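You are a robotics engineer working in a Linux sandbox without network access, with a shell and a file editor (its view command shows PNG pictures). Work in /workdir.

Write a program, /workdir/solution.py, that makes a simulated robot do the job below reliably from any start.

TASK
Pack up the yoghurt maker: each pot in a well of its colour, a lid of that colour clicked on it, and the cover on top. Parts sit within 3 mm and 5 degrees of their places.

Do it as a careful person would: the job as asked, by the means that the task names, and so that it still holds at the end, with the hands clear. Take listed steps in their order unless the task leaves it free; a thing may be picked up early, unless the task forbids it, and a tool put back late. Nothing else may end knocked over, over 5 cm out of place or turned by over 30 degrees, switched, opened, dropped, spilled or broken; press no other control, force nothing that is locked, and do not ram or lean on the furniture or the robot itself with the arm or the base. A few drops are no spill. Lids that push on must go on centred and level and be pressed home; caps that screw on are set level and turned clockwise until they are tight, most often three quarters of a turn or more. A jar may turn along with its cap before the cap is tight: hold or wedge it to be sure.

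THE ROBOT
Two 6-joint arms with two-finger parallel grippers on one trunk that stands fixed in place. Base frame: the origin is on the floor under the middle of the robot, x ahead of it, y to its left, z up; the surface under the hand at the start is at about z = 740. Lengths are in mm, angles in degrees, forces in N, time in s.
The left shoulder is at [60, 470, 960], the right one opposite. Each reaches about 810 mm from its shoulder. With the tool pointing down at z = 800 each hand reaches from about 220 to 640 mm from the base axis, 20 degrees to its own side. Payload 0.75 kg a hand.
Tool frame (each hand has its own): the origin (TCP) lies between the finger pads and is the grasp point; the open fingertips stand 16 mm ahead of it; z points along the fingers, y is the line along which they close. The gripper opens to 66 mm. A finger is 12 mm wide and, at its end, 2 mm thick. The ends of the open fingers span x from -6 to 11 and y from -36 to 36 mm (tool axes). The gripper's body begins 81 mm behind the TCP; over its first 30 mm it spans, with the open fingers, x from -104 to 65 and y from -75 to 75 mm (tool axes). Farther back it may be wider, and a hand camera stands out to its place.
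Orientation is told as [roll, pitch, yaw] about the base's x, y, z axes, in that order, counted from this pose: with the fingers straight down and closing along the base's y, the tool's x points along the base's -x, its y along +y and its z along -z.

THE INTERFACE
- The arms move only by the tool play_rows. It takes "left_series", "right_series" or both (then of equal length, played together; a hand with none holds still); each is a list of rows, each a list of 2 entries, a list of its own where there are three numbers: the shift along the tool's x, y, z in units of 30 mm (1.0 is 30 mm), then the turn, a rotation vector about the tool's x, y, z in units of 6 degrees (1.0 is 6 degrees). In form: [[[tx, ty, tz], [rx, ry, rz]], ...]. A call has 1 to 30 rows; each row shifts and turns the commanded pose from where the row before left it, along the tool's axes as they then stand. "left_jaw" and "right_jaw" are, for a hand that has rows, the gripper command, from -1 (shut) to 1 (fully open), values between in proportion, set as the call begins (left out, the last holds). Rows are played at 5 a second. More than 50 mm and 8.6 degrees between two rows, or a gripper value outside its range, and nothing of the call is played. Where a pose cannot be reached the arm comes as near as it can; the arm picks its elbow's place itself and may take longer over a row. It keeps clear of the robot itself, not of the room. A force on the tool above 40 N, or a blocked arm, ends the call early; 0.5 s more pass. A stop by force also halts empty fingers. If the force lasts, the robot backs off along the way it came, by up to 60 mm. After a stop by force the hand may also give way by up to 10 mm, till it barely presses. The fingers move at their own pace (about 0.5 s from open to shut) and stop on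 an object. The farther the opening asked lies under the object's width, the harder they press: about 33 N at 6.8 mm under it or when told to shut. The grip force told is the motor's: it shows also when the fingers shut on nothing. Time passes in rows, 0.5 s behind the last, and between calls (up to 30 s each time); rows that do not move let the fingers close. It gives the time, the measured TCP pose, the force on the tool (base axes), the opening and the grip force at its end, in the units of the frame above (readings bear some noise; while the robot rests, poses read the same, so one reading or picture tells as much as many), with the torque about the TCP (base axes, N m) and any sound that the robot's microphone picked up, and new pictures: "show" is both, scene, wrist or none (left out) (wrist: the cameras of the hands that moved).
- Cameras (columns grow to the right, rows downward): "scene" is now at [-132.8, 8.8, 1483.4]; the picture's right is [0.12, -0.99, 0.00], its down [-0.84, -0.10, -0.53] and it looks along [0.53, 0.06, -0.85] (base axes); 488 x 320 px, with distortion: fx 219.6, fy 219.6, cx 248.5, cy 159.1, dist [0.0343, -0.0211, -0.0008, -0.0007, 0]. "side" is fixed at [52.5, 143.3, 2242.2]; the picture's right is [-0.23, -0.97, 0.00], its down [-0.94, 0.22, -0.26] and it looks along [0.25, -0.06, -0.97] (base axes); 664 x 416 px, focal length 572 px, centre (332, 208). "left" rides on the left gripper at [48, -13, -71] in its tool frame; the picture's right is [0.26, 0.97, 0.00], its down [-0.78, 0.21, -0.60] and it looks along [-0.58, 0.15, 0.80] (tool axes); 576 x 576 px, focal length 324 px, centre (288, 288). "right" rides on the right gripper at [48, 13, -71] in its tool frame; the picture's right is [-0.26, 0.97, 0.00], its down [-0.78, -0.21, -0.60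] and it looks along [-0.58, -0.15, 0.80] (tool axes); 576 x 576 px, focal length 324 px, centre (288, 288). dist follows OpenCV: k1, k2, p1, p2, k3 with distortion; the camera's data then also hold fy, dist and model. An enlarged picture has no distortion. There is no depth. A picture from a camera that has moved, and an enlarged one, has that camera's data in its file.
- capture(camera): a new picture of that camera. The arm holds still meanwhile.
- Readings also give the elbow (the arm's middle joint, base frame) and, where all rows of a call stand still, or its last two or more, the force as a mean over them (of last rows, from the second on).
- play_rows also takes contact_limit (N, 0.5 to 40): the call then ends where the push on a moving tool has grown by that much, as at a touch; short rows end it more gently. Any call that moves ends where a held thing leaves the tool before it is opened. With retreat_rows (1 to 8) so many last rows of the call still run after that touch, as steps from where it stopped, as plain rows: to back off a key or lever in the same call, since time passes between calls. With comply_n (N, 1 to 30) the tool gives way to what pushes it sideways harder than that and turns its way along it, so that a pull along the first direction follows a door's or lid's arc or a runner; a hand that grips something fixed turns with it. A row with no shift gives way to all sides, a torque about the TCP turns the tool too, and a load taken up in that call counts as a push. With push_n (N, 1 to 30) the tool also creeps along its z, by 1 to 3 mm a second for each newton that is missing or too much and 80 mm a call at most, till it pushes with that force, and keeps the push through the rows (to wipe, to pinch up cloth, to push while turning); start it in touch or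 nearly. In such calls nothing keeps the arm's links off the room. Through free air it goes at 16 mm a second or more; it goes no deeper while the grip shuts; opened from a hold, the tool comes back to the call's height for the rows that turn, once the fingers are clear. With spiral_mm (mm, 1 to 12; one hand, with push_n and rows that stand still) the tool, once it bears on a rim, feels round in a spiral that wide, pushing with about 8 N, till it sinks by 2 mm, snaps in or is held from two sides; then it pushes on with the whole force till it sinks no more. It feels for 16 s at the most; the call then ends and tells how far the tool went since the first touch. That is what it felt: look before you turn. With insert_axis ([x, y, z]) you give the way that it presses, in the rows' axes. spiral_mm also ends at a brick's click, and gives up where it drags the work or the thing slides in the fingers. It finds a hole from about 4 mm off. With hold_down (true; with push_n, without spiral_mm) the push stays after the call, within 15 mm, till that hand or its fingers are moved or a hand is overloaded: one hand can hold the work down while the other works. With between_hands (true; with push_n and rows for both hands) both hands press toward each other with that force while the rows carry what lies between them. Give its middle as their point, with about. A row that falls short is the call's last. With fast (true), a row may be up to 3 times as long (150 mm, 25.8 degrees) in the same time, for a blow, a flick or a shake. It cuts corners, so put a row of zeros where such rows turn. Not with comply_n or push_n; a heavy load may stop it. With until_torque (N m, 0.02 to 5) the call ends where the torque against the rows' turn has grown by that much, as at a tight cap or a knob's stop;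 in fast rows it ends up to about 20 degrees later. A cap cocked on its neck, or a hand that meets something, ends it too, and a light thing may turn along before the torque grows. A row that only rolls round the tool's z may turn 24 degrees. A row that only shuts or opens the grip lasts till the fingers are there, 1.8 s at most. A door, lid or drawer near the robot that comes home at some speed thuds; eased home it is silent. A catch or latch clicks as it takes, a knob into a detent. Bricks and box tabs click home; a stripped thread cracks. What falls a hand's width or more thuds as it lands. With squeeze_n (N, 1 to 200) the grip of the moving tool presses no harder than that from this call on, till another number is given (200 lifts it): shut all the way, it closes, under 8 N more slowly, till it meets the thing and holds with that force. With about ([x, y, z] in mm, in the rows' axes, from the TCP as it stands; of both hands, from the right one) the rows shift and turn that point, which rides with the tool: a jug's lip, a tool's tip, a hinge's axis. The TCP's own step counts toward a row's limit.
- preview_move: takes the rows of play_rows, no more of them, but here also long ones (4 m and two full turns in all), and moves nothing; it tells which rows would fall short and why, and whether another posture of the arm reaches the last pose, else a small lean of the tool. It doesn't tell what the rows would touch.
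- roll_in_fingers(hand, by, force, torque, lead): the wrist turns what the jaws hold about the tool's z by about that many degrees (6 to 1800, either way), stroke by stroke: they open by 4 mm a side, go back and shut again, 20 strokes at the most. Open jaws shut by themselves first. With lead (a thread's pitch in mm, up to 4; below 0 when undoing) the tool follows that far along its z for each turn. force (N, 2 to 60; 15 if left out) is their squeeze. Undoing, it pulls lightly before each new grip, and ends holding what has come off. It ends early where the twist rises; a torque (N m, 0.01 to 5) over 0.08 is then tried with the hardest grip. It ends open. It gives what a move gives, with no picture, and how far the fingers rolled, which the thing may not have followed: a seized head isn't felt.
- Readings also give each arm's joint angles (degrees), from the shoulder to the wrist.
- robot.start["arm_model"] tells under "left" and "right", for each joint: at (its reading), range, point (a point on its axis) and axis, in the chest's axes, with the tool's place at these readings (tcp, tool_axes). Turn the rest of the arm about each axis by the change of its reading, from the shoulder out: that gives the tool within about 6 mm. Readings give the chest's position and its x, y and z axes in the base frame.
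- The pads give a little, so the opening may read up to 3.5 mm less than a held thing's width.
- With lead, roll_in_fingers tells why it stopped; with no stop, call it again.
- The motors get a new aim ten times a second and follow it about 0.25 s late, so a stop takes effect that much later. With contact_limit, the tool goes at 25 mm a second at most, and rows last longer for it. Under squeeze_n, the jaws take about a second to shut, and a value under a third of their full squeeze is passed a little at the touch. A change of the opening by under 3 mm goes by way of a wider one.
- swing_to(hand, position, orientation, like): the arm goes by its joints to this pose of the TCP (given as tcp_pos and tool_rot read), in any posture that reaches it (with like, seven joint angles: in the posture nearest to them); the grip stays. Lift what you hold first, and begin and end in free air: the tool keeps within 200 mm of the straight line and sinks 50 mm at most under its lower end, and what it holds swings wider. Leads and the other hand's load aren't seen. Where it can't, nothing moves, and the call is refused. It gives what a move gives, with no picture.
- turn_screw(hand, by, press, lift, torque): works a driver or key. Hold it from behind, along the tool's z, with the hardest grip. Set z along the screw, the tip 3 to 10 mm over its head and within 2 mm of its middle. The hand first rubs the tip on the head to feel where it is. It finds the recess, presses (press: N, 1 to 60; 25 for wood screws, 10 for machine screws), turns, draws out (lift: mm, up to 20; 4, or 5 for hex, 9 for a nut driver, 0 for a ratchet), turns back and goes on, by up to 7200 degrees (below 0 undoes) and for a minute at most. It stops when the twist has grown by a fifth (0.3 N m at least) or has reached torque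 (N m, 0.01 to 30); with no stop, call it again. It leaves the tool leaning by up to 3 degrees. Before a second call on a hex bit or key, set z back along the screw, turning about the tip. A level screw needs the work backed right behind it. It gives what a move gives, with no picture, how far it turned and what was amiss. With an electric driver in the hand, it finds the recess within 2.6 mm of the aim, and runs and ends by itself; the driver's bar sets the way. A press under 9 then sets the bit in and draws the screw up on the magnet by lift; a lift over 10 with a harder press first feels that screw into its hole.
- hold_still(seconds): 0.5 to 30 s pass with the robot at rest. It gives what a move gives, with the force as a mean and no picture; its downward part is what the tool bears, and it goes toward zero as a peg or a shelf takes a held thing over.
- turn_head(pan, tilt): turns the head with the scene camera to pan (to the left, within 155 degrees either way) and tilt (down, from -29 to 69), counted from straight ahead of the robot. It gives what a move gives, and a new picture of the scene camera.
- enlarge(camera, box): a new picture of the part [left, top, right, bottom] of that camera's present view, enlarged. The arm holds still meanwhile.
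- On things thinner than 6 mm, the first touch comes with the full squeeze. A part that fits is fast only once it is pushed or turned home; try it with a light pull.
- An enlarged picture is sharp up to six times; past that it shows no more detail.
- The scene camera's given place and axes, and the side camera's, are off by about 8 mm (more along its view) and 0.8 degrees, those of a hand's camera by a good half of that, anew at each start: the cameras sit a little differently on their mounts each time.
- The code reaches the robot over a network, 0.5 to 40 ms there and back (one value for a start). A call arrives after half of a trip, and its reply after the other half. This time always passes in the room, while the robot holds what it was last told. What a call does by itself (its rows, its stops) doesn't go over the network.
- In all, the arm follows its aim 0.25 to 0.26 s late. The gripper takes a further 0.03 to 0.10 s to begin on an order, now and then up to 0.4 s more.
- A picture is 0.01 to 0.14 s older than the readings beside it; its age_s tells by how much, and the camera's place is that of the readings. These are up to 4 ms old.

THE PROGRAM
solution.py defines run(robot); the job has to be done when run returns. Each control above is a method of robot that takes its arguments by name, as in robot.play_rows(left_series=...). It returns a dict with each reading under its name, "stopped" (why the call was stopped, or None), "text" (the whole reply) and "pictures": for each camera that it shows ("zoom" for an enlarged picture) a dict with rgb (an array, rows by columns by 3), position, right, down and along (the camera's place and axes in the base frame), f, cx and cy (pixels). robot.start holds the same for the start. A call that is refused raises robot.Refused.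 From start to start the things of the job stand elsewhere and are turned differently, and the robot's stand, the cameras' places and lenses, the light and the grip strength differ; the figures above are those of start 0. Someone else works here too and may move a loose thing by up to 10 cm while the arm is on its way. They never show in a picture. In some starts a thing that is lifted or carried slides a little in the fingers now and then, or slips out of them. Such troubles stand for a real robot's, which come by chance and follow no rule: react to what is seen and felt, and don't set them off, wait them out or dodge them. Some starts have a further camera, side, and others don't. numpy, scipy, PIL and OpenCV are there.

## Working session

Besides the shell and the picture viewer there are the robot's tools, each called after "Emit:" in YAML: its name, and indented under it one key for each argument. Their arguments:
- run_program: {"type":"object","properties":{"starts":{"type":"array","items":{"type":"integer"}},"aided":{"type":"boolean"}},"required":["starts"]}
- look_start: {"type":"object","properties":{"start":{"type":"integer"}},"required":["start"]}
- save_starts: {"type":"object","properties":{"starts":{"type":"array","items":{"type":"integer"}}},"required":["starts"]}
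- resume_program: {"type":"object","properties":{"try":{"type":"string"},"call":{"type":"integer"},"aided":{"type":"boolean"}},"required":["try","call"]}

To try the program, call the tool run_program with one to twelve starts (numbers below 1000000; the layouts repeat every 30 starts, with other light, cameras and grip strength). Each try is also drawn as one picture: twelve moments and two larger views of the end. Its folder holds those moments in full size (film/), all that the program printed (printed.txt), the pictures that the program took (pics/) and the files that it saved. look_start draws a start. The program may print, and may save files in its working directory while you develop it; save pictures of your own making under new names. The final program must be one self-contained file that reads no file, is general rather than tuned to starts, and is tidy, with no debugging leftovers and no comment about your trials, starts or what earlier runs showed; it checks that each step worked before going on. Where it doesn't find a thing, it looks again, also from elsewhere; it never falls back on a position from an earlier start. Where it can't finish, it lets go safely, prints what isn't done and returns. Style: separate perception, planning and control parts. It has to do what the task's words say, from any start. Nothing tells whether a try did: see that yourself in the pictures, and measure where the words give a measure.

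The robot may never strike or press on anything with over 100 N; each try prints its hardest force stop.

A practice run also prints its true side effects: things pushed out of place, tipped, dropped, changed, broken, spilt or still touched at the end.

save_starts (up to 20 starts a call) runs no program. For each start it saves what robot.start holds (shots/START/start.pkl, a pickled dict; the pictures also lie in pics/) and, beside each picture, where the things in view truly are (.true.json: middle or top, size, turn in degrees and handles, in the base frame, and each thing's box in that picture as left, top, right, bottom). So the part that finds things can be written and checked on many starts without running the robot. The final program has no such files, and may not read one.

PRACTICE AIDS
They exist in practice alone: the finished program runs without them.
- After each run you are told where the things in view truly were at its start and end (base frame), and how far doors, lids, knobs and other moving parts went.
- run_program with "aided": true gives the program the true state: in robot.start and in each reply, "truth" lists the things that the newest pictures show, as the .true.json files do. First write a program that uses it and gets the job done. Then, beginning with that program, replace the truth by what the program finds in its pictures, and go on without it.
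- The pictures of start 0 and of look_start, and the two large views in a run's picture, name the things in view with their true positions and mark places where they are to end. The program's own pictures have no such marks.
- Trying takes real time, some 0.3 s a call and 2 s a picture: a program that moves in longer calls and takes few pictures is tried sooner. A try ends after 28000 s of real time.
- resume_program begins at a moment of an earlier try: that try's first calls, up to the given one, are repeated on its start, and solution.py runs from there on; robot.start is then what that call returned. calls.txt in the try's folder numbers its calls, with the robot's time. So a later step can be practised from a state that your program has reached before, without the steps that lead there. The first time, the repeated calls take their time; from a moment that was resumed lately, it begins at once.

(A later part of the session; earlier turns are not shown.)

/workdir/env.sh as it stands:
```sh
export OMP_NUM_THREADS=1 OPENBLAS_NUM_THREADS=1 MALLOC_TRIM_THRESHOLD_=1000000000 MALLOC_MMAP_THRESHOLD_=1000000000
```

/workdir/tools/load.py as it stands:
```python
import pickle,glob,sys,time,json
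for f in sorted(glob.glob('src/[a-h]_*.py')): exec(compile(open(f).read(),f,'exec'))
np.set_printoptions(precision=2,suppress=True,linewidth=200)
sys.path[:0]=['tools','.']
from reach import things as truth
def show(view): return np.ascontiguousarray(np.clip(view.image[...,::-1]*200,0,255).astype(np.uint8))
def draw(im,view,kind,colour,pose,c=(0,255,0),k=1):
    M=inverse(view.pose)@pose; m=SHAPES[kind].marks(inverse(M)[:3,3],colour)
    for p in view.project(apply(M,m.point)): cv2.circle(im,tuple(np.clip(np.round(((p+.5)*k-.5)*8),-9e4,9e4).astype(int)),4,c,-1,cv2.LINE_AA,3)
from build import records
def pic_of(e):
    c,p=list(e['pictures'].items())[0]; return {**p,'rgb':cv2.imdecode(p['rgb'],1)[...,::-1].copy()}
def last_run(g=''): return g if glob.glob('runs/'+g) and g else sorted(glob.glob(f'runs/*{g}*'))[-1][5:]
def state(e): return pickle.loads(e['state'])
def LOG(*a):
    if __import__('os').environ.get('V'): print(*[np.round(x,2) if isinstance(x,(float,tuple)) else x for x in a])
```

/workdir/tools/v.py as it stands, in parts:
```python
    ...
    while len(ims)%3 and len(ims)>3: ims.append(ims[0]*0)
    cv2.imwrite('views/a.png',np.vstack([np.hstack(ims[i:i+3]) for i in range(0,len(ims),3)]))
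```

Emit:
run_program:
  starts: [178,179,180,181,182,183,184,185,186,187,188,189]

```text
start 178: the program ran to its end; ended at 789 s after 438 calls; force stops 0; side effects: none; picture: runs/041_start178/film.png
truly, at the start (base frame, mm): yoghurt maker base middle [419.0, 130.0, 767.0], turned -90.0 degrees; yoghurt pot middle [591.0, -396.0, 774.0], turned 106.0 degrees; yoghurt pot middle [392.0, -273.0, 782.0], turned -96.0 degrees; yoghurt pot middle [270.0, 87.0, 774.0], turned -149.0 degrees; yoghurt pot middle [400.0, -180.0, 782.0], turned 54.0 degrees; yoghurt pot middle [413.0, -88.0, 782.0], turned 143.0 degrees; yoghurt pot middle [569.0, -142.0, 778.0], turned 88.0 degrees; clear cover middle [472.0, 413.0, 790.0], turned -93.0 degrees; pot lid middle [293.0, 432.0, 756.0], turned -128.0 degrees; pot lid middle [301.0, -68.0, 756.0], turned -90.0 degrees; pot lid middle [325.0, 530.0, 756.0], turned 111.0 degrees; pot lid middle [279.0, -172.0, 756.0], turned 157.0 degrees; pot lid middle [310.0, -289.0, 756.0], turned -89.0 degrees; pot lid middle [314.0, 329.0, 756.0], turned -93.0 degrees; parts board middle [399.0, -160.0, 744.0], turned -90.0 degrees; parts board middle [424.0, 415.0, 744.0], turned -93.0 degrees
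truly, at the end (base frame, mm): yoghurt maker base middle [419.0, 130.0, 767.0], turned -90.0 degrees; yoghurt pot middle [380.0, 200.0, 796.0], turned 104.0 degrees; yoghurt pot middle [380.0, 129.0, 796.0], turned 15.0 degrees; yoghurt pot middle [380.0, 61.0, 796.0], turned -160.0 degrees; yoghurt pot middle [458.0, 200.0, 796.0], turned 75.0 degrees; yoghurt pot middle [458.0, 130.0, 796.0], turned 161.0 degrees; yoghurt pot middle [458.0, 60.0, 796.0], turned 139.0 degrees; clear cover middle [418.0, 130.0, 828.0], turned -90.0 degrees; pot lid middle [458.0, 130.0, 830.0], turned -129.0 degrees; pot lid middle [458.0, 60.0, 830.0], turned -70.0 degrees; pot lid middle [380.0, 61.0, 830.0], turned 67.0 degrees; pot lid middle [458.0, 200.0, 830.0], turned -136.0 degrees; pot lid middle [380.0, 200.0, 830.0], turned -82.0 degrees; pot lid middle [380.0, 129.0, 830.0], turned -121.0 degrees; parts board middle [424.0, 415.0, 744.0], turned -93.0 degrees
Setback: the left hand has come down on something.
The yoghurt maker is packed.

start 179: the program ran to its end; ended at 778 s after 413 calls; force stops 0; side effects: none; picture: runs/041_start179/film.png
truly, at the start (base frame, mm): yoghurt maker base middle [469.0, 80.0, 767.0], turned -90.0 degrees; yoghurt pot middle [460.0, -500.0, 774.0], turned -35.0 degrees; yoghurt pot middle [530.0, -369.0, 780.0], turned 127.0 degrees; yoghurt pot middle [635.0, 65.0, 774.0], turned 13.0 degrees; yoghurt pot middle [431.0, -291.0, 782.0], turned -119.0 degrees; yoghurt pot middle [747.0, -207.0, 774.0], turned 34.0 degrees; yoghurt pot middle [557.0, -128.0, 782.0], turned 0.0 degrees; clear cover middle [497.0, 370.0, 790.0], turned -90.0 degrees; pot lid middle [344.0, 370.0, 756.0], turned -90.0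 degrees; pot lid middle [310.0, -110.0, 756.0], turned 36.0 degrees; pot lid middle [343.0, 577.0, 748.0], turned -156.0 degrees; pot lid middle [328.0, -209.0, 756.0], turned -91.0 degrees; pot lid middle [429.0, -137.0, 756.0], turned 179.0 degrees; pot lid middle [329.0, 252.0, 756.0], turned 168.0 degrees; parts board middle [426.0, -212.0, 744.0], turned -91.0 degrees
truly, at the end (base frame, mm): yoghurt maker base middle [469.0, 80.0, 767.0], turned -90.0 degrees; yoghurt pot middle [507.0, 80.0, 796.0], turned -67.0 degrees; yoghurt pot middle [431.0, 80.0, 796.0], turned -141.0 degrees; yoghurt pot middle [507.0, 150.0, 796.0], turned 2.0 degrees; yoghurt pot middle [431.0, 10.0, 796.0], turned -92.0 degrees; yoghurt pot middle [430.0, 150.0, 796.0], turned -36.0 degrees; yoghurt pot middle [507.0, 11.0, 796.0], turned 12.0 degrees; clear cover middle [468.0, 80.0, 828.0], turned -90.0 degrees; pot lid middle [507.0, 80.0, 830.0], turned -122.0 degrees; pot lid middle [507.0, 11.0, 830.0], turned 56.0 degrees; pot lid middle [507.0, 150.0, 830.0], turned -173.0 degrees; pot lid middle [431.0, 10.0, 830.0], turned -45.0 degrees; pot lid middle [430.0, 150.0, 830.0], turned -133.0 degrees; pot lid middle [431.0, 80.0, 830.0], turned 159.0 degrees
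The yoghurt maker is packed.

start 180: the program ran to its end; ended at 836 s after 467 calls; force stops 0; side effects: none; picture: runs/041_start180/film.png
truly, at the start (base frame, mm): yoghurt maker base middle [509.0, 129.0, 767.0], turned 177.0 degrees; yoghurt pot middle [537.0, -138.0, 782.0], turned 77.0 degrees; yoghurt pot middle [657.0, -311.0, 774.0], turned -46.0 degrees; yoghurt pot middle [552.0, -422.0, 774.0], turned -177.0 degrees; yoghurt pot middle [722.0, -205.0, 774.0], turned -80.0 degrees; yoghurt pot middle [591.0, -44.0, 782.0], turned -159.0 degrees; yoghurt pot middle [330.0, -183.0, 782.0], turned -99.0 degrees; clear cover middle [504.0, 418.0, 790.0], turned -89.0 degrees; pot lid middle [328.0, 381.0, 756.0], turned -3.0 degrees; pot lid middle [309.0, 51.0, 748.0], turned -67.0 degrees; pot lid middle [319.0, 562.0, 753.0], turned 91.0 degrees; pot lid middle [445.0, -60.0, 756.0], turned 142.0 degrees; pot lid middle [374.0, -443.0, 748.0], turned -75.0 degrees; pot lid middle [347.0, 297.0, 756.0], turned -74.0 degrees; parts board middle [449.0, -160.0, 744.0], turned -90.0 degrees; parts board middle [456.0, 417.0, 744.0], turned -89.0 degrees
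truly, at the end (base frame, mm): yoghurt maker base middle [509.0, 129.0, 767.0], turned 177.0 degrees; yoghurt pot middle [581.0, 163.0, 796.0], turned 127.0 degrees; yoghurt pot middle [437.0, 93.0, 796.0], turned -5.0 degrees; yoghurt pot middle [576.0, 86.0, 796.0], turned 175.0 degrees; yoghurt pot middle [442.0, 171.0, 796.0], turned -43.0 degrees; yoghurt pot middle [506.0, 91.0, 796.0], turned -149.0 degrees; yoghurt pot middle [512.0, 168.0, 796.0], turned -96.0 degrees; clear cover middle [510.0, 129.0, 828.0], turned -4.0 degrees; pot lid middle [581.0, 163.0, 830.0], turned 56.0 degrees; pot lid middle [437.0, 93.0, 830.0], turned -71.0 degrees; pot lid middle [442.0, 171.0, 830.0], turned 111.0 degrees; pot lid middle [576.0, 86.0, 830.0], turned 163.0 degrees; pot lid middle [506.0, 91.0, 830.0], turned -73.0 degrees; pot lid middle [512.0, 168.0, 830.0], turned -97.0 degrees; parts board middle [456.0, 417.0, 744.0], turned -89.0 degrees
The yoghurt maker is packed.

start 181: the program ran to its end; ended at 834 s after 406 calls; force stops 0; side effects: none; picture: runs/041_start181/film.png
truly, at the start (base frame, mm): yoghurt maker base middle [469.0, 330.0, 767.0], turned -90.0 degrees; yoghurt pot middle [538.0, -20.0, 782.0], turned 39.0 degrees; yoghurt pot middle [330.0, 280.0, 774.0], turned 82.0 degrees; yoghurt pot middle [449.0, 132.0, 782.0], turned -90.0 degrees; yoghurt pot middle [633.0, 189.0, 774.0], turned 161.0 degrees; yoghurt pot middle [606.0, 101.0, 780.0], turned 146.0 degrees; yoghurt pot middle [600.0, -122.0, 778.0], turned 40.0 degrees; clear cover middle [497.0, 620.0, 790.0], turned -90.0 degrees; pot lid middle [434.0, 881.0, 748.0], turned 114.0 degrees; pot lid middle [626.0, 322.0, 748.0], turned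 14.0 degrees; pot lid middle [316.0, 619.0, 756.0], turned -63.0 degrees; pot lid middle [415.0, 41.0, 756.0], turned 177.0 degrees; pot lid middle [348.0, -167.0, 748.0], turned 159.0 degrees; pot lid middle [323.0, 533.0, 756.0], turned -90.0 degrees; parts board middle [449.0, 40.0, 744.0], turned -90.0 degrees
truly, at the end (base frame, mm): yoghurt maker base middle [469.0, 330.0, 767.0], turned -90.0 degrees; yoghurt pot middle [507.0, 330.0, 796.0], turned 37.0 degrees; yoghurt pot middle [507.0, 260.0, 796.0], turned 72.0 degrees; yoghurt pot middle [508.0, 400.0, 796.0], turned -97.0 degrees; yoghurt pot middle [429.0, 260.0, 796.0], turned -172.0 degrees; yoghurt pot middle [431.0, 400.0, 796.0], turned 171.0 degrees; yoghurt pot middle [430.0, 330.0, 796.0], turned 86.0 degrees; clear cover middle [468.0, 331.0, 828.0], turned 90.0 degrees; pot lid middle [507.0, 330.0, 830.0], turned 108.0 degrees; pot lid middle [430.0, 330.0, 830.0], turned -32.0 degrees; pot lid middle [508.0, 400.0, 830.0], turned -132.0 degrees; pot lid middle [429.0, 260.0, 830.0], turned -162.0 degrees; pot lid middle [431.0, 400.0, 830.0], turned -66.0 degrees; pot lid middle [507.0, 260.0, 830.0], turned -148.0 degrees
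Setback: the red pot is not where it was.
The yoghurt maker is packed.

start 182: the program ran to its end; ended at 944 s after 479 calls; force stops 0; side effects: none; picture: runs/041_start182/film.png
truly, at the start (base frame, mm): yoghurt maker base middle [467.0, 179.0, 767.0], turned -94.0 degrees; yoghurt pot middle [562.0, -82.0, 782.0], turned -89.0 degrees; yoghurt pot middle [612.0, 7.0, 779.0], turned 176.0 degrees; yoghurt pot middle [484.0, -15.0, 782.0], turned 167.0 degrees; yoghurt pot middle [563.0, -186.0, 782.0], turned -178.0 degrees; yoghurt pot middle [313.0, -20.0, 782.0], turned -58.0 degrees; yoghurt pot middle [661.0, -279.0, 774.0], turned -42.0 degrees; clear cover middle [504.0, 519.0, 790.0], turned 91.0 degrees; pot lid middle [344.0, 470.0, 756.0], turned -90.0 degrees; pot lid middle [361.0, -248.0, 756.0], turned -120.0 degrees; pot lid middle [367.0, 726.0, 748.0], turned -174.0 degrees; pot lid middle [386.0, -141.0, 756.0], turned -34.0 degrees; pot lid middle [467.0, -116.0, 756.0], turned -88.0 degrees; pot lid middle [325.0, 390.0, 756.0], turned 102.0 degrees; parts board middle [449.0, -110.0, 744.0], turned -90.0 degrees
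truly, at the end (base frame, mm): yoghurt maker base middle [468.0, 179.0, 767.0], turned -94.0 degrees; yoghurt pot middle [434.0, 252.0, 796.0], turned -63.0 degrees; yoghurt pot middle [429.0, 183.0, 796.0], turned -111.0 degrees; yoghurt pot middle [424.0, 112.0, 796.0], turned 171.0 degrees; yoghurt pot middle [512.0, 246.0, 796.0], turned -137.0 degrees; yoghurt pot middle [506.0, 176.0, 796.0], turned -54.0 degrees; yoghurt pot middle [501.0, 107.0, 796.0], turned 9.0 degrees; clear cover middle [467.0, 180.0, 828.0], turned -94.0 degrees; pot lid middle [506.0, 176.0, 830.0], turned -123.0 degrees; pot lid middle [429.0, 183.0, 830.0], turned -117.0 degrees; pot lid middle [424.0, 112.0, 830.0], turned 161.0 degrees; pot lid middle [512.0, 246.0, 830.0], turned -32.0 degrees; pot lid middle [434.0, 252.0, 830.0], turned -47.0 degrees; pot lid middle [501.0, 107.0, 830.0], turned 138.0 degrees; parts board middle [449.0, 470.0, 744.0], turned -90.0 degrees
The yoghurt maker is packed.

start 183: the program ran to its end; ended at 974 s after 505 calls; force stops 0; side effects: none; picture: runs/041_start183/film.png
truly, at the start (base frame, mm): yoghurt maker base middle [473.0, 229.0, 767.0], turned -88.0 degrees; yoghurt pot middle [724.0, -116.0, 774.0], turned 141.0 degrees; yoghurt pot middle [603.0, -214.0, 779.0], turned 136.0 degrees; yoghurt pot middle [321.0, -227.0, 774.0], turned 71.0 degrees; yoghurt pot middle [462.0, -105.0, 782.0], turned 166.0 degrees; yoghurt pot middle [622.0, -29.0, 774.0], turned -65.0 degrees; yoghurt pot middle [447.0, -226.0, 778.0], turned 15.0 degrees; clear cover middle [504.0, 565.0, 790.0], turned 83.0 degrees; pot lid middle [309.0, 441.0, 756.0], turned 88.0 degrees; pot lid middle [323.0, 72.0, 755.0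], turned 175.0 degrees; pot lid middle [355.0, 538.0, 756.0], turned 174.0 degrees; pot lid middle [376.0, -9.0, 756.0], turned 93.0 degrees; pot lid middle [364.0, -107.0, 756.0], turned 23.0 degrees; pot lid middle [313.0, 179.0, 748.0], turned 151.0 degrees; parts board middle [449.0, -60.0, 744.0], turned -90.0 degrees
truly, at the end (base frame, mm): yoghurt maker base middle [473.0, 229.0, 767.0], turned -88.0 degrees; yoghurt pot middle [430.0, 297.0, 796.0], turned -135.0 degrees; yoghurt pot middle [433.0, 228.0, 796.0], turned 60.0 degrees; yoghurt pot middle [510.0, 301.0, 796.0], turned -113.0 degrees; yoghurt pot middle [437.0, 158.0, 796.0], turned -89.0 degrees; yoghurt pot middle [512.0, 232.0, 796.0], turned -55.0 degrees; yoghurt pot middle [514.0, 161.0, 796.0], turned 166.0 degrees; clear cover middle [474.0, 229.0, 828.0], turned -88.0 degrees; pot lid middle [512.0, 232.0, 830.0], turned 67.0 degrees; pot lid middle [433.0, 228.0, 830.0], turned -152.0 degrees; pot lid middle [510.0, 301.0, 830.0], turned 151.0 degrees; pot lid middle [437.0, 158.0, 830.0], turned 99.0 degrees; pot lid middle [430.0, 297.0, 830.0], turned 62.0 degrees; pot lid middle [514.0, 161.0, 830.0], turned 145.0 degrees; parts board middle [449.0, 520.0, 744.0], turned -90.0 degrees
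Setback: the left arm was stopped: stopped in row 12 (left hand): the held thing left the tool; the commanded pose is now the measured one.
Setback: the right hand is held up.
The yoghurt maker is packed.

start 184: the program ran to its end; ended at 1919 s after 571 calls; force stops 0; side effects: none; picture: runs/041_start184/film.png
truly, at the start (base frame, mm): yoghurt maker base middle [483.0, 38.0, 767.0], turned 179.0 degrees; yoghurt pot middle [519.0, -475.0, 774.0], turned 76.0 degrees; yoghurt pot middle [739.0, -218.0, 774.0], turned -5.0 degrees; yoghurt pot middle [308.0, 133.0, 774.0], turned 27.0 degrees; yoghurt pot middle [514.0, -388.0, 774.0], turned 52.0 degrees; yoghurt pot middle [607.0, -351.0, 779.0], turned -1.0 degrees; yoghurt pot middle [426.0, -268.0, 782.0], turned -45.0 degrees; clear cover middle [524.0, 380.0, 790.0], turned 82.0 degrees; pot lid middle [373.0, 371.0, 756.0], turned -92.0 degrees; pot lid middle [456.0, 193.0, 748.0], turned 28.0 degrees; pot lid middle [363.0, 534.0, 752.0], turned -50.0 degrees; pot lid middle [429.0, -112.0, 756.0], turned -47.0 degrees; pot lid middle [330.0, -191.0, 756.0], turned 114.0 degrees; pot lid middle [368.0, 295.0, 756.0], turned 79.0 degrees; parts board middle [449.0, -210.0, 744.0], turned -90.0 degrees; parts board middle [478.0, 367.0, 744.0], turned -92.0 degrees
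truly, at the end (base frame, mm): yoghurt maker base middle [483.0, 44.0, 767.0], turned 180.0 degrees; yoghurt pot middle [553.0, 82.0, 796.0], turned 53.0 degrees; yoghurt pot middle [483.0, 82.0, 796.0], turned 39.0 degrees; yoghurt pot middle [552.0, 4.0, 796.0], turned 3.0 degrees; yoghurt pot middle [507.0, -317.0, 775.0], turned -4.0 degrees; yoghurt pot middle [482.0, 5.0, 796.0], turned 22.0 degrees; yoghurt pot middle [412.0, 4.0, 796.0], turned -29.0 degrees; clear cover middle [524.0, 380.0, 790.0], turned 82.0 degrees; pot lid middle [373.0, 371.0, 756.0], turned -92.0 degrees; pot lid middle [456.0, 193.0, 748.0], turned 28.0 degrees; pot lid middle [363.0, 534.0, 752.0], turned -50.0 degrees; pot lid middle [428.0, -91.0, 756.0], turned -47.0 degrees; pot lid middle [329.0, -170.0, 756.0], turned 114.0 degrees; pot lid middle [368.0, 295.0, 756.0], turned 79.0 degrees
Setback: the right arm was stopped: stopped in row 11 (right hand): the held thing left the tool; the commanded pose is now the measured one.
Setback: no pot is in sight and in reach.
Setback: no pot is in sight and in reach.
Setback: the blue pot is not where it was.
Setback: no pot is in sight and in reach.
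Setback: no pot is in sight and in reach.
Setback: no pot is in sight and in reach.
Setback: no pot is in sight and in reach.
Not done: blue pot, yellow lid, red lid, blue lid, blue lid, yellow lid, red lid, cover.

start 185: the program ran to its end; ended at 921 s after 486 calls; force stops 0; side effects: none; picture: runs/041_start185/film.png
truly, at the start (base frame, mm): yoghurt maker base middle [469.0, 80.0, 767.0], turned -90.0 degrees; yoghurt pot middle [318.0, -195.0, 782.0], turned -11.0 degrees; yoghurt pot middle [633.0, -75.0, 774.0], turned -33.0 degrees; yoghurt pot middle [428.0, -243.0, 782.0], turned 2.0 degrees; yoghurt pot middle [463.0, -369.0, 779.0], turned 57.0 degrees; yoghurt pot middle [572.0, -172.0, 782.0], turned 121.0 degrees; yoghurt pot middle [628.0, 81.0, 774.0], turned 94.0 degrees; clear cover middle [523.0, 421.0, 789.0], turned 88.0 degrees; pot lid middle [349.0, 418.0, 756.0], turned 173.0 degrees; pot lid middle [411.0, -127.0, 756.0], turned -20.0 degrees; pot lid middle [361.0, 496.0, 756.0], turned 94.0 degrees; pot lid middle [613.0, -348.0, 752.0], turned 173.0 degrees; pot lid middle [315.0, 23.0, 748.0], turned 90.0 degrees; pot lid middle [309.0, 241.0, 755.0], turned -86.0 degrees; parts board middle [434.0, 370.0, 744.0], turned -88.0 degrees; parts board middle [449.0, -210.0, 744.0], turned -90.0 degrees
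truly, at the end (base frame, mm): yoghurt maker base middle [469.0, 80.0, 767.0], turned -90.0 degrees; yoghurt pot middle [509.0, 80.0, 796.0], turned -16.0 degrees; yoghurt pot middle [430.0, 80.0, 796.0], turned 0.0 degrees; yoghurt pot middle [430.0, 10.0, 796.0], turned 26.0 degrees; yoghurt pot middle [508.0, 149.0, 796.0], turned 53.0 degrees; yoghurt pot middle [429.0, 151.0, 796.0], turned 132.0 degrees; yoghurt pot middle [509.0, 10.0, 796.0], turned 87.0 degrees; clear cover middle [468.0, 80.0, 828.0], turned 90.0 degrees; pot lid middle [429.0, 151.0, 830.0], turned 141.0 degrees; pot lid middle [509.0, 10.0, 830.0], turned -43.0 degrees; pot lid middle [430.0, 10.0, 830.0], turned 7.0 degrees; pot lid middle [508.0, 149.0, 830.0], turned 80.0 degrees; pot lid middle [509.0, 80.0, 830.0], turned 79.0 degrees; pot lid middle [430.0, 80.0, 830.0], turned -60.0 degrees
Setback: the red lid does not sit in its place.
The yoghurt maker is packed.

start 186: the program ran to its end; ended at 928 s after 479 calls; force stops 0; side effects: none; picture: runs/041_start186/film.png
truly, at the start (base frame, mm): yoghurt maker base middle [469.0, 188.0, 767.0], turned -92.0 degrees; yoghurt pot middle [620.0, 19.0, 778.0], turned 180.0 degrees; yoghurt pot middle [574.0, -58.0, 782.0], turned -156.0 degrees; yoghurt pot middle [667.0, -180.0, 774.0], turned 104.0 degrees; yoghurt pot middle [425.0, -106.0, 782.0], turned -4.0 degrees; yoghurt pot middle [457.0, -223.0, 782.0], turned -17.0 degrees; yoghurt pot middle [588.0, -314.0, 774.0], turned 97.0 degrees; clear cover middle [534.0, 548.0, 790.0], turned 69.0 degrees; pot lid middle [352.0, 436.0, 756.0], turned 120.0 degrees; pot lid middle [461.0, -7.0, 756.0], turned -38.0 degrees; pot lid middle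 [316.0, 599.0, 754.0], turned 31.0 degrees; pot lid middle [337.0, -36.0, 756.0], turned 162.0 degrees; pot lid middle [358.0, -237.0, 756.0], turned -78.0 degrees; pot lid middle [315.0, 210.0, 748.0], turned 14.0 degrees; parts board middle [449.0, -110.0, 744.0], turned -90.0 degrees
truly, at the end (base frame, mm): yoghurt maker base middle [469.0, 188.0, 767.0], turned -92.0 degrees; yoghurt pot middle [432.0, 260.0, 796.0], turned -130.0 degrees; yoghurt pot middle [429.0, 190.0, 796.0], turned -118.0 degrees; yoghurt pot middle [510.0, 258.0, 796.0], turned 170.0 degrees; yoghurt pot middle [428.0, 119.0, 796.0], turned 30.0 degrees; yoghurt pot middle [507.0, 188.0, 796.0], turned -2.0 degrees; yoghurt pot middle [506.0, 118.0, 796.0], turned 174.0 degrees; clear cover middle [468.0, 189.0, 828.0], turned -92.0 degrees; pot lid middle [507.0, 188.0, 830.0], turned 94.0 degrees; pot lid middle [429.0, 190.0, 830.0], turned -4.0 degrees; pot lid middle [510.0, 258.0, 830.0], turned 18.0 degrees; pot lid middle [428.0, 119.0, 830.0], turned 169.0 degrees; pot lid middle [432.0, 260.0, 830.0], turned -63.0 degrees; pot lid middle [506.0, 118.0, 830.0], turned 10.0 degrees; parts board middle [449.0, 470.0, 744.0], turned -90.0 degrees
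The yoghurt maker is packed.

start 187: the program ran to its end; ended at 2599 s after 726 calls; force stops 0; side effects: none; picture: runs/041_start187/film.png
truly, at the start (base frame, mm): yoghurt maker base middle [469.0, 80.0, 767.0], turned -90.0 degrees; yoghurt pot middle [495.0, -494.0, 774.0], turned -55.0 degrees; yoghurt pot middle [721.0, -306.0, 774.0], turned -87.0 degrees; yoghurt pot middle [324.0, 60.0, 774.0], turned 91.0 degrees; yoghurt pot middle [560.0, -110.0, 782.0], turned 169.0 degrees; yoghurt pot middle [606.0, -464.0, 774.0], turned 114.0 degrees; yoghurt pot middle [521.0, -206.0, 782.0], turned -96.0 degrees; clear cover middle [525.0, 447.0, 789.0], turned -14.0 degrees; pot lid middle [335.0, 343.0, 756.0], turned -87.0 degrees; pot lid middle [312.0, -126.0, 756.0], turned 106.0 degrees; pot lid middle [317.0, 536.0, 752.0], turned -12.0 degrees; pot lid middle [351.0, -210.0, 756.0], turned -90.0 degrees; pot lid middle [399.0, -299.0, 756.0], turned 160.0 degrees; pot lid middle [310.0, 223.0, 753.0], turned 170.0 degrees; parts board middle [449.0, -210.0, 744.0], turned -90.0 degrees
truly, at the end (base frame, mm): yoghurt maker base middle [469.0, 80.0, 767.0], turned -90.0 degrees; yoghurt pot middle [431.0, 149.0, 796.0], turned -51.0 degrees; yoghurt pot middle [429.0, 80.0, 796.0], turned -45.0 degrees; yoghurt pot middle [430.0, 10.0, 796.0], turned 77.0 degrees; yoghurt pot middle [98.0, 218.0, 72.0], turned -138.0 degrees; yoghurt pot middle [508.0, 80.0, 796.0], turned -105.0 degrees; yoghurt pot middle [508.0, 9.0, 796.0], turned -78.0 degrees; clear cover middle [525.0, 447.0, 789.0], turned -14.0 degrees; pot lid middle [335.0, 343.0, 756.0], turned -87.0 degrees; pot lid middle [311.0, -127.0, 756.0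], turned 107.0 degrees; pot lid middle [317.0, 536.0, 752.0], turned -12.0 degrees; pot lid middle [351.0, -210.0, 756.0], turned -90.0 degrees; pot lid middle [399.0, -299.0, 756.0], turned 160.0 degrees; pot lid middle [310.0, 223.0, 753.0], turned 170.0 degrees
Setback: the left arm was stopped: stopped in row 15 (left hand): the held thing left the tool; the commanded pose is now the measured one.
Setback: no pot is in sight and in reach.
Setback: no pot is in sight and in reach.
Setback: no pot is in sight and in reach.
Setback: no pot is in sight and in reach.
Setback: no pot is in sight and in reach.
Setback: no pot is in sight and in reach.
Setback: no pot is in sight and in reach.
Setback: no pot is in sight and in reach.
Not done: blue pot, yellow lid, red lid, blue lid, blue lid, yellow lid, red lid, cover.

start 188: the program ran to its end; ended at 877 s after 462 calls; force stops 0; side effects: none; picture: runs/041_start188/film.png
truly, at the start (base frame, mm): yoghurt maker base middle [519.0, 230.0, 767.0], turned -90.0 degrees; yoghurt pot middle [520.0, 25.0, 782.0], turned 64.0 degrees; yoghurt pot middle [375.0, -266.0, 774.0], turned -17.0 degrees; yoghurt pot middle [530.0, -262.0, 774.0], turned 142.0 degrees; yoghurt pot middle [607.0, -79.0, 782.0], turned 92.0 degrees; yoghurt pot middle [643.0, 27.0, 782.0], turned -84.0 degrees; yoghurt pot middle [380.0, 94.0, 780.0], turned 161.0 degrees; clear cover middle [621.0, 572.0, 788.0], turned -89.0 degrees; pot lid middle [537.0, 815.0, 748.0], turned 118.0 degrees; pot lid middle [361.0, 235.0, 748.0], turned -109.0 degrees; pot lid middle [366.0, 599.0, 756.0], turned 9.0 degrees; pot lid middle [517.0, -80.0, 756.0], turned 133.0 degrees; pot lid middle [371.0, -142.0, 756.0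], turned 37.0 degrees; pot lid middle [388.0, 439.0, 756.0], turned -46.0 degrees; parts board middle [499.0, -60.0, 744.0], turned -90.0 degrees
truly, at the end (base frame, mm): yoghurt maker base middle [519.0, 230.0, 767.0], turned -90.0 degrees; yoghurt pot middle [557.0, 229.0, 796.0], turned 73.0 degrees; yoghurt pot middle [480.0, 229.0, 796.0], turned -105.0 degrees; yoghurt pot middle [480.0, 161.0, 796.0], turned -34.0 degrees; yoghurt pot middle [557.0, 300.0, 796.0], turned 114.0 degrees; yoghurt pot middle [481.0, 300.0, 796.0], turned -29.0 degrees; yoghurt pot middle [558.0, 160.0, 796.0], turned 134.0 degrees; clear cover middle [518.0, 231.0, 828.0], turned 90.0 degrees; pot lid middle [557.0, 229.0, 830.0], turned 99.0 degrees; pot lid middle [480.0, 229.0, 830.0], turned -102.0 degrees; pot lid middle [480.0, 161.0, 830.0], turned -62.0 degrees; pot lid middle [557.0, 300.0, 830.0], turned 169.0 degrees; pot lid middle [481.0, 300.0, 830.0], turned 46.0 degrees; pot lid middle [558.0, 160.0, 830.0], turned -103.0 degrees
The yoghurt maker is packed.

start 189: the program ran to its end; ended at 757 s after 402 calls; force stops 0; side effects: none; picture: runs/041_start189/film.png
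truly, at the start (base frame, mm): yoghurt maker base middle [442.0, 194.0, 767.0], turned -178.0 degrees; yoghurt pot middle [634.0, 54.0, 774.0], turned 7.0 degrees; yoghurt pot middle [631.0, 167.0, 774.0], turned -41.0 degrees; yoghurt pot middle [558.0, -165.0, 782.0], turned 88.0 degrees; yoghurt pot middle [668.0, -353.0, 774.0], turned -90.0 degrees; yoghurt pot middle [715.0, -123.0, 774.0], turned 78.0 degrees; yoghurt pot middle [411.0, -321.0, 774.0], turned 6.0 degrees; clear cover middle [496.0, 503.0, 790.0], turned 94.0 degrees; pot lid middle [320.0, 488.0, 756.0], turned 83.0 degrees; pot lid middle [442.0, -190.0, 756.0], turned -104.0 degrees; pot lid middle [307.0, 593.0, 754.0], turned -105.0 degrees; pot lid middle [538.0, -23.0, 756.0], turned -54.0 degrees; pot lid middle [348.0, -152.0, 756.0], turned 79.0 degrees; pot lid middle [362.0, 351.0, 756.0], turned -123.0 degrees; parts board middle [449.0, -110.0, 744.0], turned -90.0 degrees
truly, at the end (base frame, mm): yoghurt maker base middle [442.0, 194.0, 767.0], turned -178.0 degrees; yoghurt pot middle [511.0, 235.0, 796.0], turned 46.0 degrees; yoghurt pot middle [440.0, 234.0, 796.0], turned -34.0 degrees; yoghurt pot middle [513.0, 158.0, 796.0], turned 128.0 degrees; yoghurt pot middle [371.0, 232.0, 796.0], turned -12.0 degrees; yoghurt pot middle [444.0, 155.0, 796.0], turned 35.0 degrees; yoghurt pot middle [373.0, 154.0, 796.0], turned 146.0 degrees; clear cover middle [442.0, 194.0, 828.0], turned 1.0 degrees; pot lid middle [511.0, 235.0, 830.0], turned 62.0 degrees; pot lid middle [373.0, 154.0, 830.0], turned 12.0 degrees; pot lid middle [513.0, 158.0, 830.0], turned -38.0 degrees; pot lid middle [371.0, 232.0, 830.0], turned -5.0 degrees; pot lid middle [444.0, 155.0, 830.0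], turned 136.0 degrees; pot lid middle [440.0, 234.0, 830.0], turned 146.0 degrees; parts board middle [450.0, 467.0, 744.0], turned -87.0 degrees
The yoghurt maker is packed.
```

```bash
cd /workdir; ls runs/041_start184 runs/041_start184/film; ls runs/041_start184/pics | wc -l; ls runs/041_start184/pics | grep png | tr '\n' ' ' | cut -c1-2500; echo; sed -n '150,260p' runs/041_start184/calls.txt | tr '\n' ';' | cut -c1-3000
```

```text
runs/041_start184:
calls.txt
film
film.png
pics
printed.txt
solution.py

runs/041_start184/film:
00_0s.png
01_41s.png
02_119s.png
03_187s.png
04_300s.png
05_471s.png
06_725s.png
07_915s.png
08_1128s.png
09_1390s.png
10_1645s.png
11_1919s.png
480
000_left.png 000_right.png 000_scene.png 000_side.png 004_scene.png 005_zoom.png 006_zoom.png 007_zoom.png 008_zoom.png 009_zoom.png 010_zoom.png 012_left.png 014_zoom.png 017_left.png 020_left.png 021_zoom.png 024_left.png 027_left.png 030_left.png 034_right.png 035_zoom.png 039_right.png 042_right.png 043_zoom.png 046_right.png 049_right.png 052_right.png 055_scene.png 056_zoom.png 057_zoom.png 058_zoom.png 059_zoom.png 060_zoom.png 061_zoom.png 063_right.png 066_right.png 070_right.png 075_right.png 077_right.png 091_right.png 094_right.png 097_right.png 102_right.png 113_right.png 117_left.png 120_left.png 125_left.png 127_left.png 138_left.png 142_right.png 145_right.png 151_right.png 153_right.png 167_right.png 169_right.png 173_right.png 177_right.png 179_right.png 191_right.png 194_right.png 197_right.png 204_right.png 213_right.png 217_left.png 220_left.png 224_left.png 226_left.png 237_left.png 241_right.png 244_right.png 255_right.png 257_right.png 260_scene.png 261_zoom.png 262_zoom.png 263_zoom.png 264_zoom.png 265_zoom.png 266_zoom.png 268_right.png 270_right.png 273_right.png 275_right.png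 277_right.png 280_right.png 283_left.png 285_left.png 288_left.png 291_right.png 293_right.png 297_left.png 299_left.png 301_left.png 304_right.png 307_right.png 310_left.png 312_left.png 314_left.png 320_right.png 322_right.png 324_scene.png 325_zoom.png 326_zoom.png 327_zoom.png 328_zoom.png 329_zoom.png 330_zoom.png 332_right.png 334_right.png 336_right.png 339_right.png 341_right.png 343_right.png 347_left.png 349_left.png 351_left.png 354_right.png 356_right.png 360_left.png 362_left.png 364_left.png 367_right.png 369_right.png 373_left.png 375_left.png 377_left.png 382_right.png 384_right.png 390_right.png 392_right.png 394_scene.png 395_zoom.png 396_zoom.png 397_zoom.png 398_zoom.png 399_zoom.png 400_zoom.png 402_right.png 404_right.png 406_right.png 408_right.png 411_right.png 413_right.png 416_left.png 418_left.png 420_left.png 424_right.png 426_right.png 429_left.png 431_left.png 433_left.png 436_right.png 439_right.png 442_left.png 444_left.png 446_left.png 451_right.png 453_right.png 455_scene.png 456_zoom.png 457_zoom.png 458_zoom.png 459_zoom.png 460_zoom.png 461_zoom.png 463_right.png 465_right.png 467_right.png 469_right.png 471_right.png 473_right.png 477_left.png 479_left.png 481_left.png 484_right.png 486_right.png 489_left.png 492_left.png 494_left.png 497_right.png 499_right.png 502_left.png 504_left.png 506_left.png 511_right.png 513_

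150 314.2 s play_rows;151 315.2 s play_rows;152 316.1 s play_rows;153 317.0 s play_rows;154 319.1 s play_rows;155 320.9 s play_rows;156 323.2 s play_rows;157 325.0 s play_rows;158 326.5 s play_rows;159 328.2 s play_rows;160 328.9 s play_rows;161 333.6 s play_rows;162 334.3 s play_rows;163 335.9 s play_rows;164 337.6 s play_rows;165 338.4 s play_rows;166 339.6 s play_rows;167 341.3 s play_rows;168 342.8 s play_rows;169 349.6 s play_rows;170 351.5 s play_rows;171 352.2 s play_rows;172 353.8 s play_rows;173 355.6 s play_rows;174 357.1 s play_rows;175 358.1 s play_rows;176 359.6 s play_rows;177 361.5 s play_rows;178 363.1 s play_rows;179 364.9 s play_rows;180 365.6 s play_rows;181 371.7 s play_rows;182 375.1 s play_rows;183 375.8 s play_rows;184 377.8 s play_rows;185 379.6 s play_rows;186 380.3 s play_rows;187 382.7 s play_rows;188 384.2 s play_rows;189 387.6 s play_rows;190 388.4 s play_rows;191 390.4 s play_rows;192 391.2 s play_rows;193 393.2 s play_rows;194 394.5 s play_rows;195 395.4 s play_rows;196 397.6 s play_rows;197 399.3 s play_rows;198 401.6 s play_rows;199 403.4 s play_rows;200 404.9 s play_rows;201 406.6 s play_rows;202 407.3 s play_rows;203 412.3 s play_rows;204 415.3 s play_rows;205 416.0 s play_rows;206 417.6 s play_rows;207 419.4 s play_rows;208 420.1 s play_rows;209 421.3 s play_rows;210 423.0 s play_rows;211 424.5 s play_rows;212 427.3 s play_rows;213 428.6 s play_rows;214 431.0 s play_rows;215 432.7 s play_rows;216 434.6 s play_rows;217 437.5 s play_rows;218 438.2 s play_rows;219 454.6 s play_rows;220 455.3 s play_rows;221 471.0 s play_rows;222 472.0 s turn_head;223 472.1 s enlarge;224 472.1 s enlarge;225 472.1 s enlarge;226 472.1 s enlarge;227 472.1 s enlarge;228 472.1 s enlarge;229 477.6 s play_rows;230 478.3 s play_rows;231 490.6 s play_rows;232 491.3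 s play_rows;233 509.4 s play_rows;234 510.1 s play_rows;235 519.6 s play_rows;236 520.3 s play_rows;237 529.5 s play_rows;238 530.2 s play_rows;239 549.0 s play_rows;240 549.7 s play_rows;241 559.5 s play_rows;242 563.4 s play_rows;243 564.1 s play_rows;244 573.5 s play_rows;245 574.3 s play_rows;246 584.2 s play_rows;247 584.9 s play_rows;248 590.1 s play_rows;249 592.9 s play_rows;250 593.6 s play_rows;251 602.1 s play_rows;252 602.8 s play_rows;253 618.6 s play_rows;254 622.8 s play_rows;255 623.5 s play_rows;256 634.5 s play_rows;257 635.3 s play_rows;258 638.2 s play_rows;259 639.0 s play_rows;260 642.4 s play_rows;
```

View /workdir/runs/041_start184/film.png

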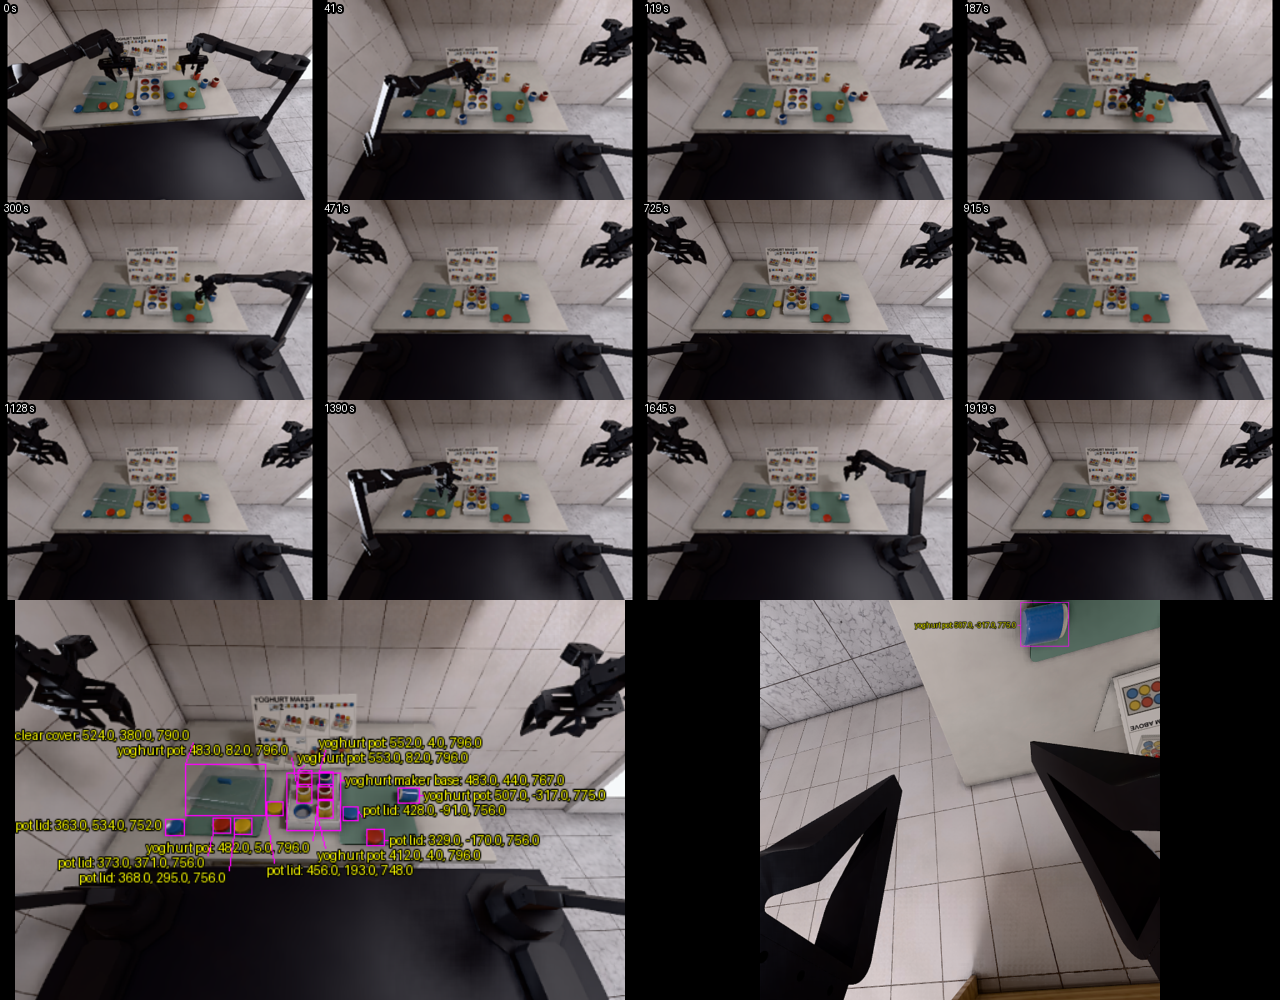

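View /workdir/runs/041_start187/film.png

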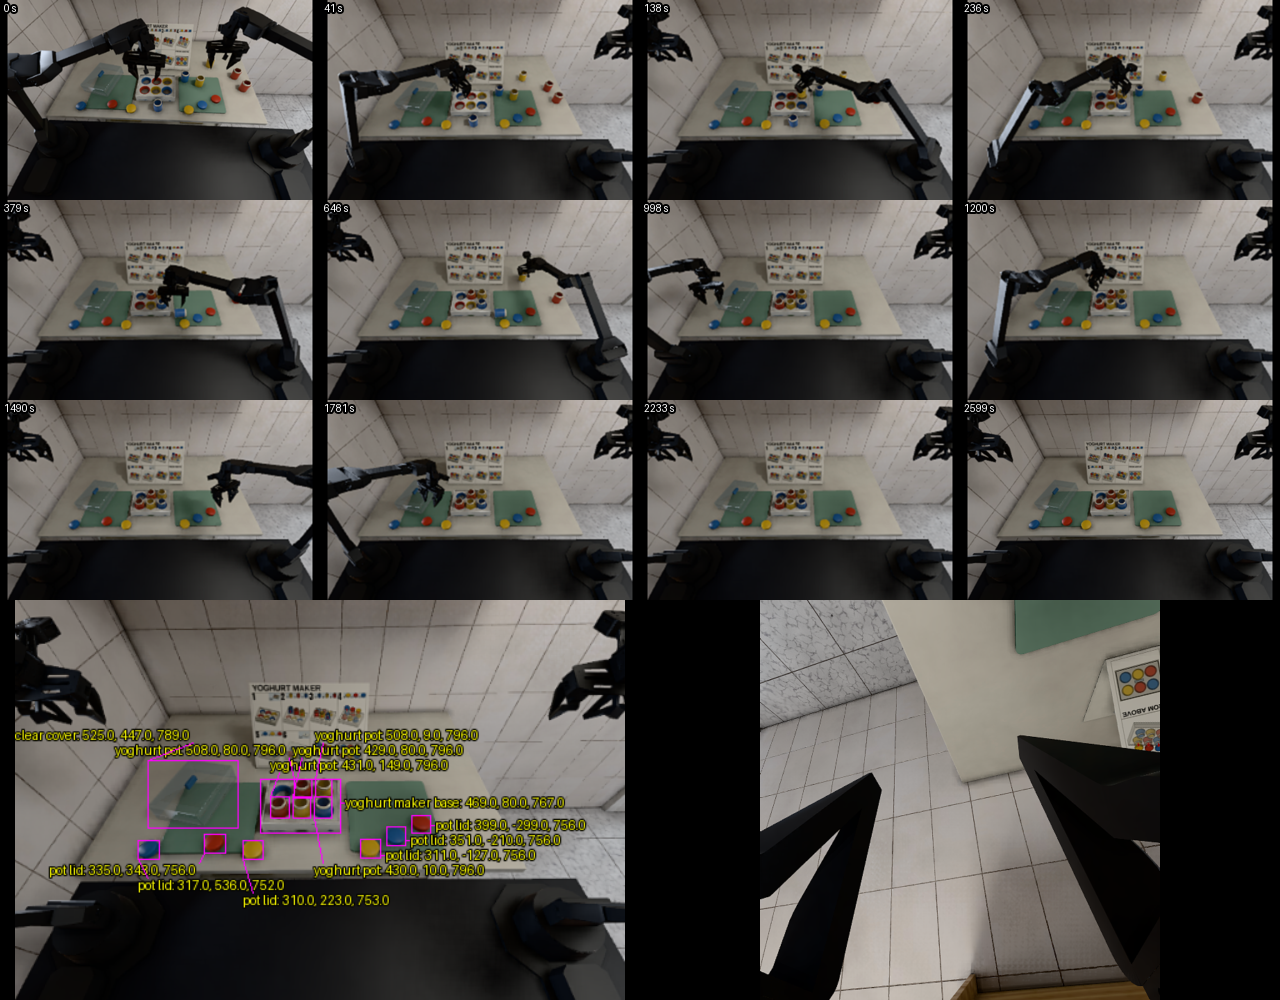

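```bash
cd /workdir && . ./env.sh && cat > tools/p.py <<'E'
"""p.py run n n ...: montage of saved pictures"""
import sys,glob,cv2,numpy as np
ims=[]
for n in sys.argv[2:]:
    f=glob.glob(f'runs/{sys.argv[1]}/pics/{int(n):03d}_*.png')[0]; im=cv2.resize(cv2.imread(f),(400,400)); cv2.putText(im,f.split('/')[-1],(5,20),0,.6,(255,255,0),2); ims.append(im)
while len(ims)%4: ims.append(ims[0]*0)
cv2.imwrite('views/a.png',np.vstack([np.hstack(ims[i:i+4]) for i in range(0,len(ims),4)]))
E
python tools/p.py 041_start184 241 244 255 257 268 270 273 275 277 280 320 322; cat runs/041_start184/pics/268_right.json | head -c 900; echo; cat tools/v.py
```

```text
{"position": [462.2, -304.7, 1006.8], "right": [-0.1147, 0.9888, -0.0958], "down": [0.9558, 0.1361, 0.2606], "along": [0.2706, -0.0616, -0.9607], "f": 323.9, "cx": 288.0, "cy": 288.0, "age_s": 0.026}
"""v.py glob n1 n2 ...: pictures of these calls with the map (state after) drawn in"""
exec(open('tools/load.py').read())
def restored(run,e):
    s=state(e); st=pickle.load(open(f"shots/{int(run.split('start')[1].split('_')[0])%30}/start.pkl",'rb'))
    class R: start=st
    j=Job(R); ns={}; L=LOG; exec(open('src/z_dev.py').read(),globals()); globals()['LOG']=L; restore(j,e['state']); return j
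def scene(run,R,n,after=1):
    j=restored(run,R[n+after] if n+after in R else R[n]); e=R[n]; c=list(e['pictures'])[0]
    arm=j.arms[(c if c!='zoom' else e['kw']['camera'])=='right']
    if e['call']=='play_rows': arm._read(e)
    return j,arm,View(pic_of(e),arm.tool@arm.mount)
if __name__=='__main__' and sys.argv[0].endswith('v.py'):
    run=last_run(sys.argv[1]); R={e['n']:e for e in records(run)}; ims=[]
    for n in map(int,sys.argv[2:]):
        j,arm,v=scene(run,R,n); im=show(v)
        for t in [j.world.base,*j.world.things]:
            if apply(inverse(v.pose),t.pose[:3,3])[2]>30: draw(im,v,t.kind,t.colour,t.pose,(0,0,255) if t.lost else (0,255,0))
        cv2.putText(im,str(n),(5,20),0,.7,(255,255,0),2); ims.append(im)
    while len(ims)%3 and len(ims)>3: ims.append(ims[0]*0)
    cv2.imwrite('views/a.png',np.vstack([np.hstack(ims[i:i+3]) for i in range(0,len(ims),3)]))
```

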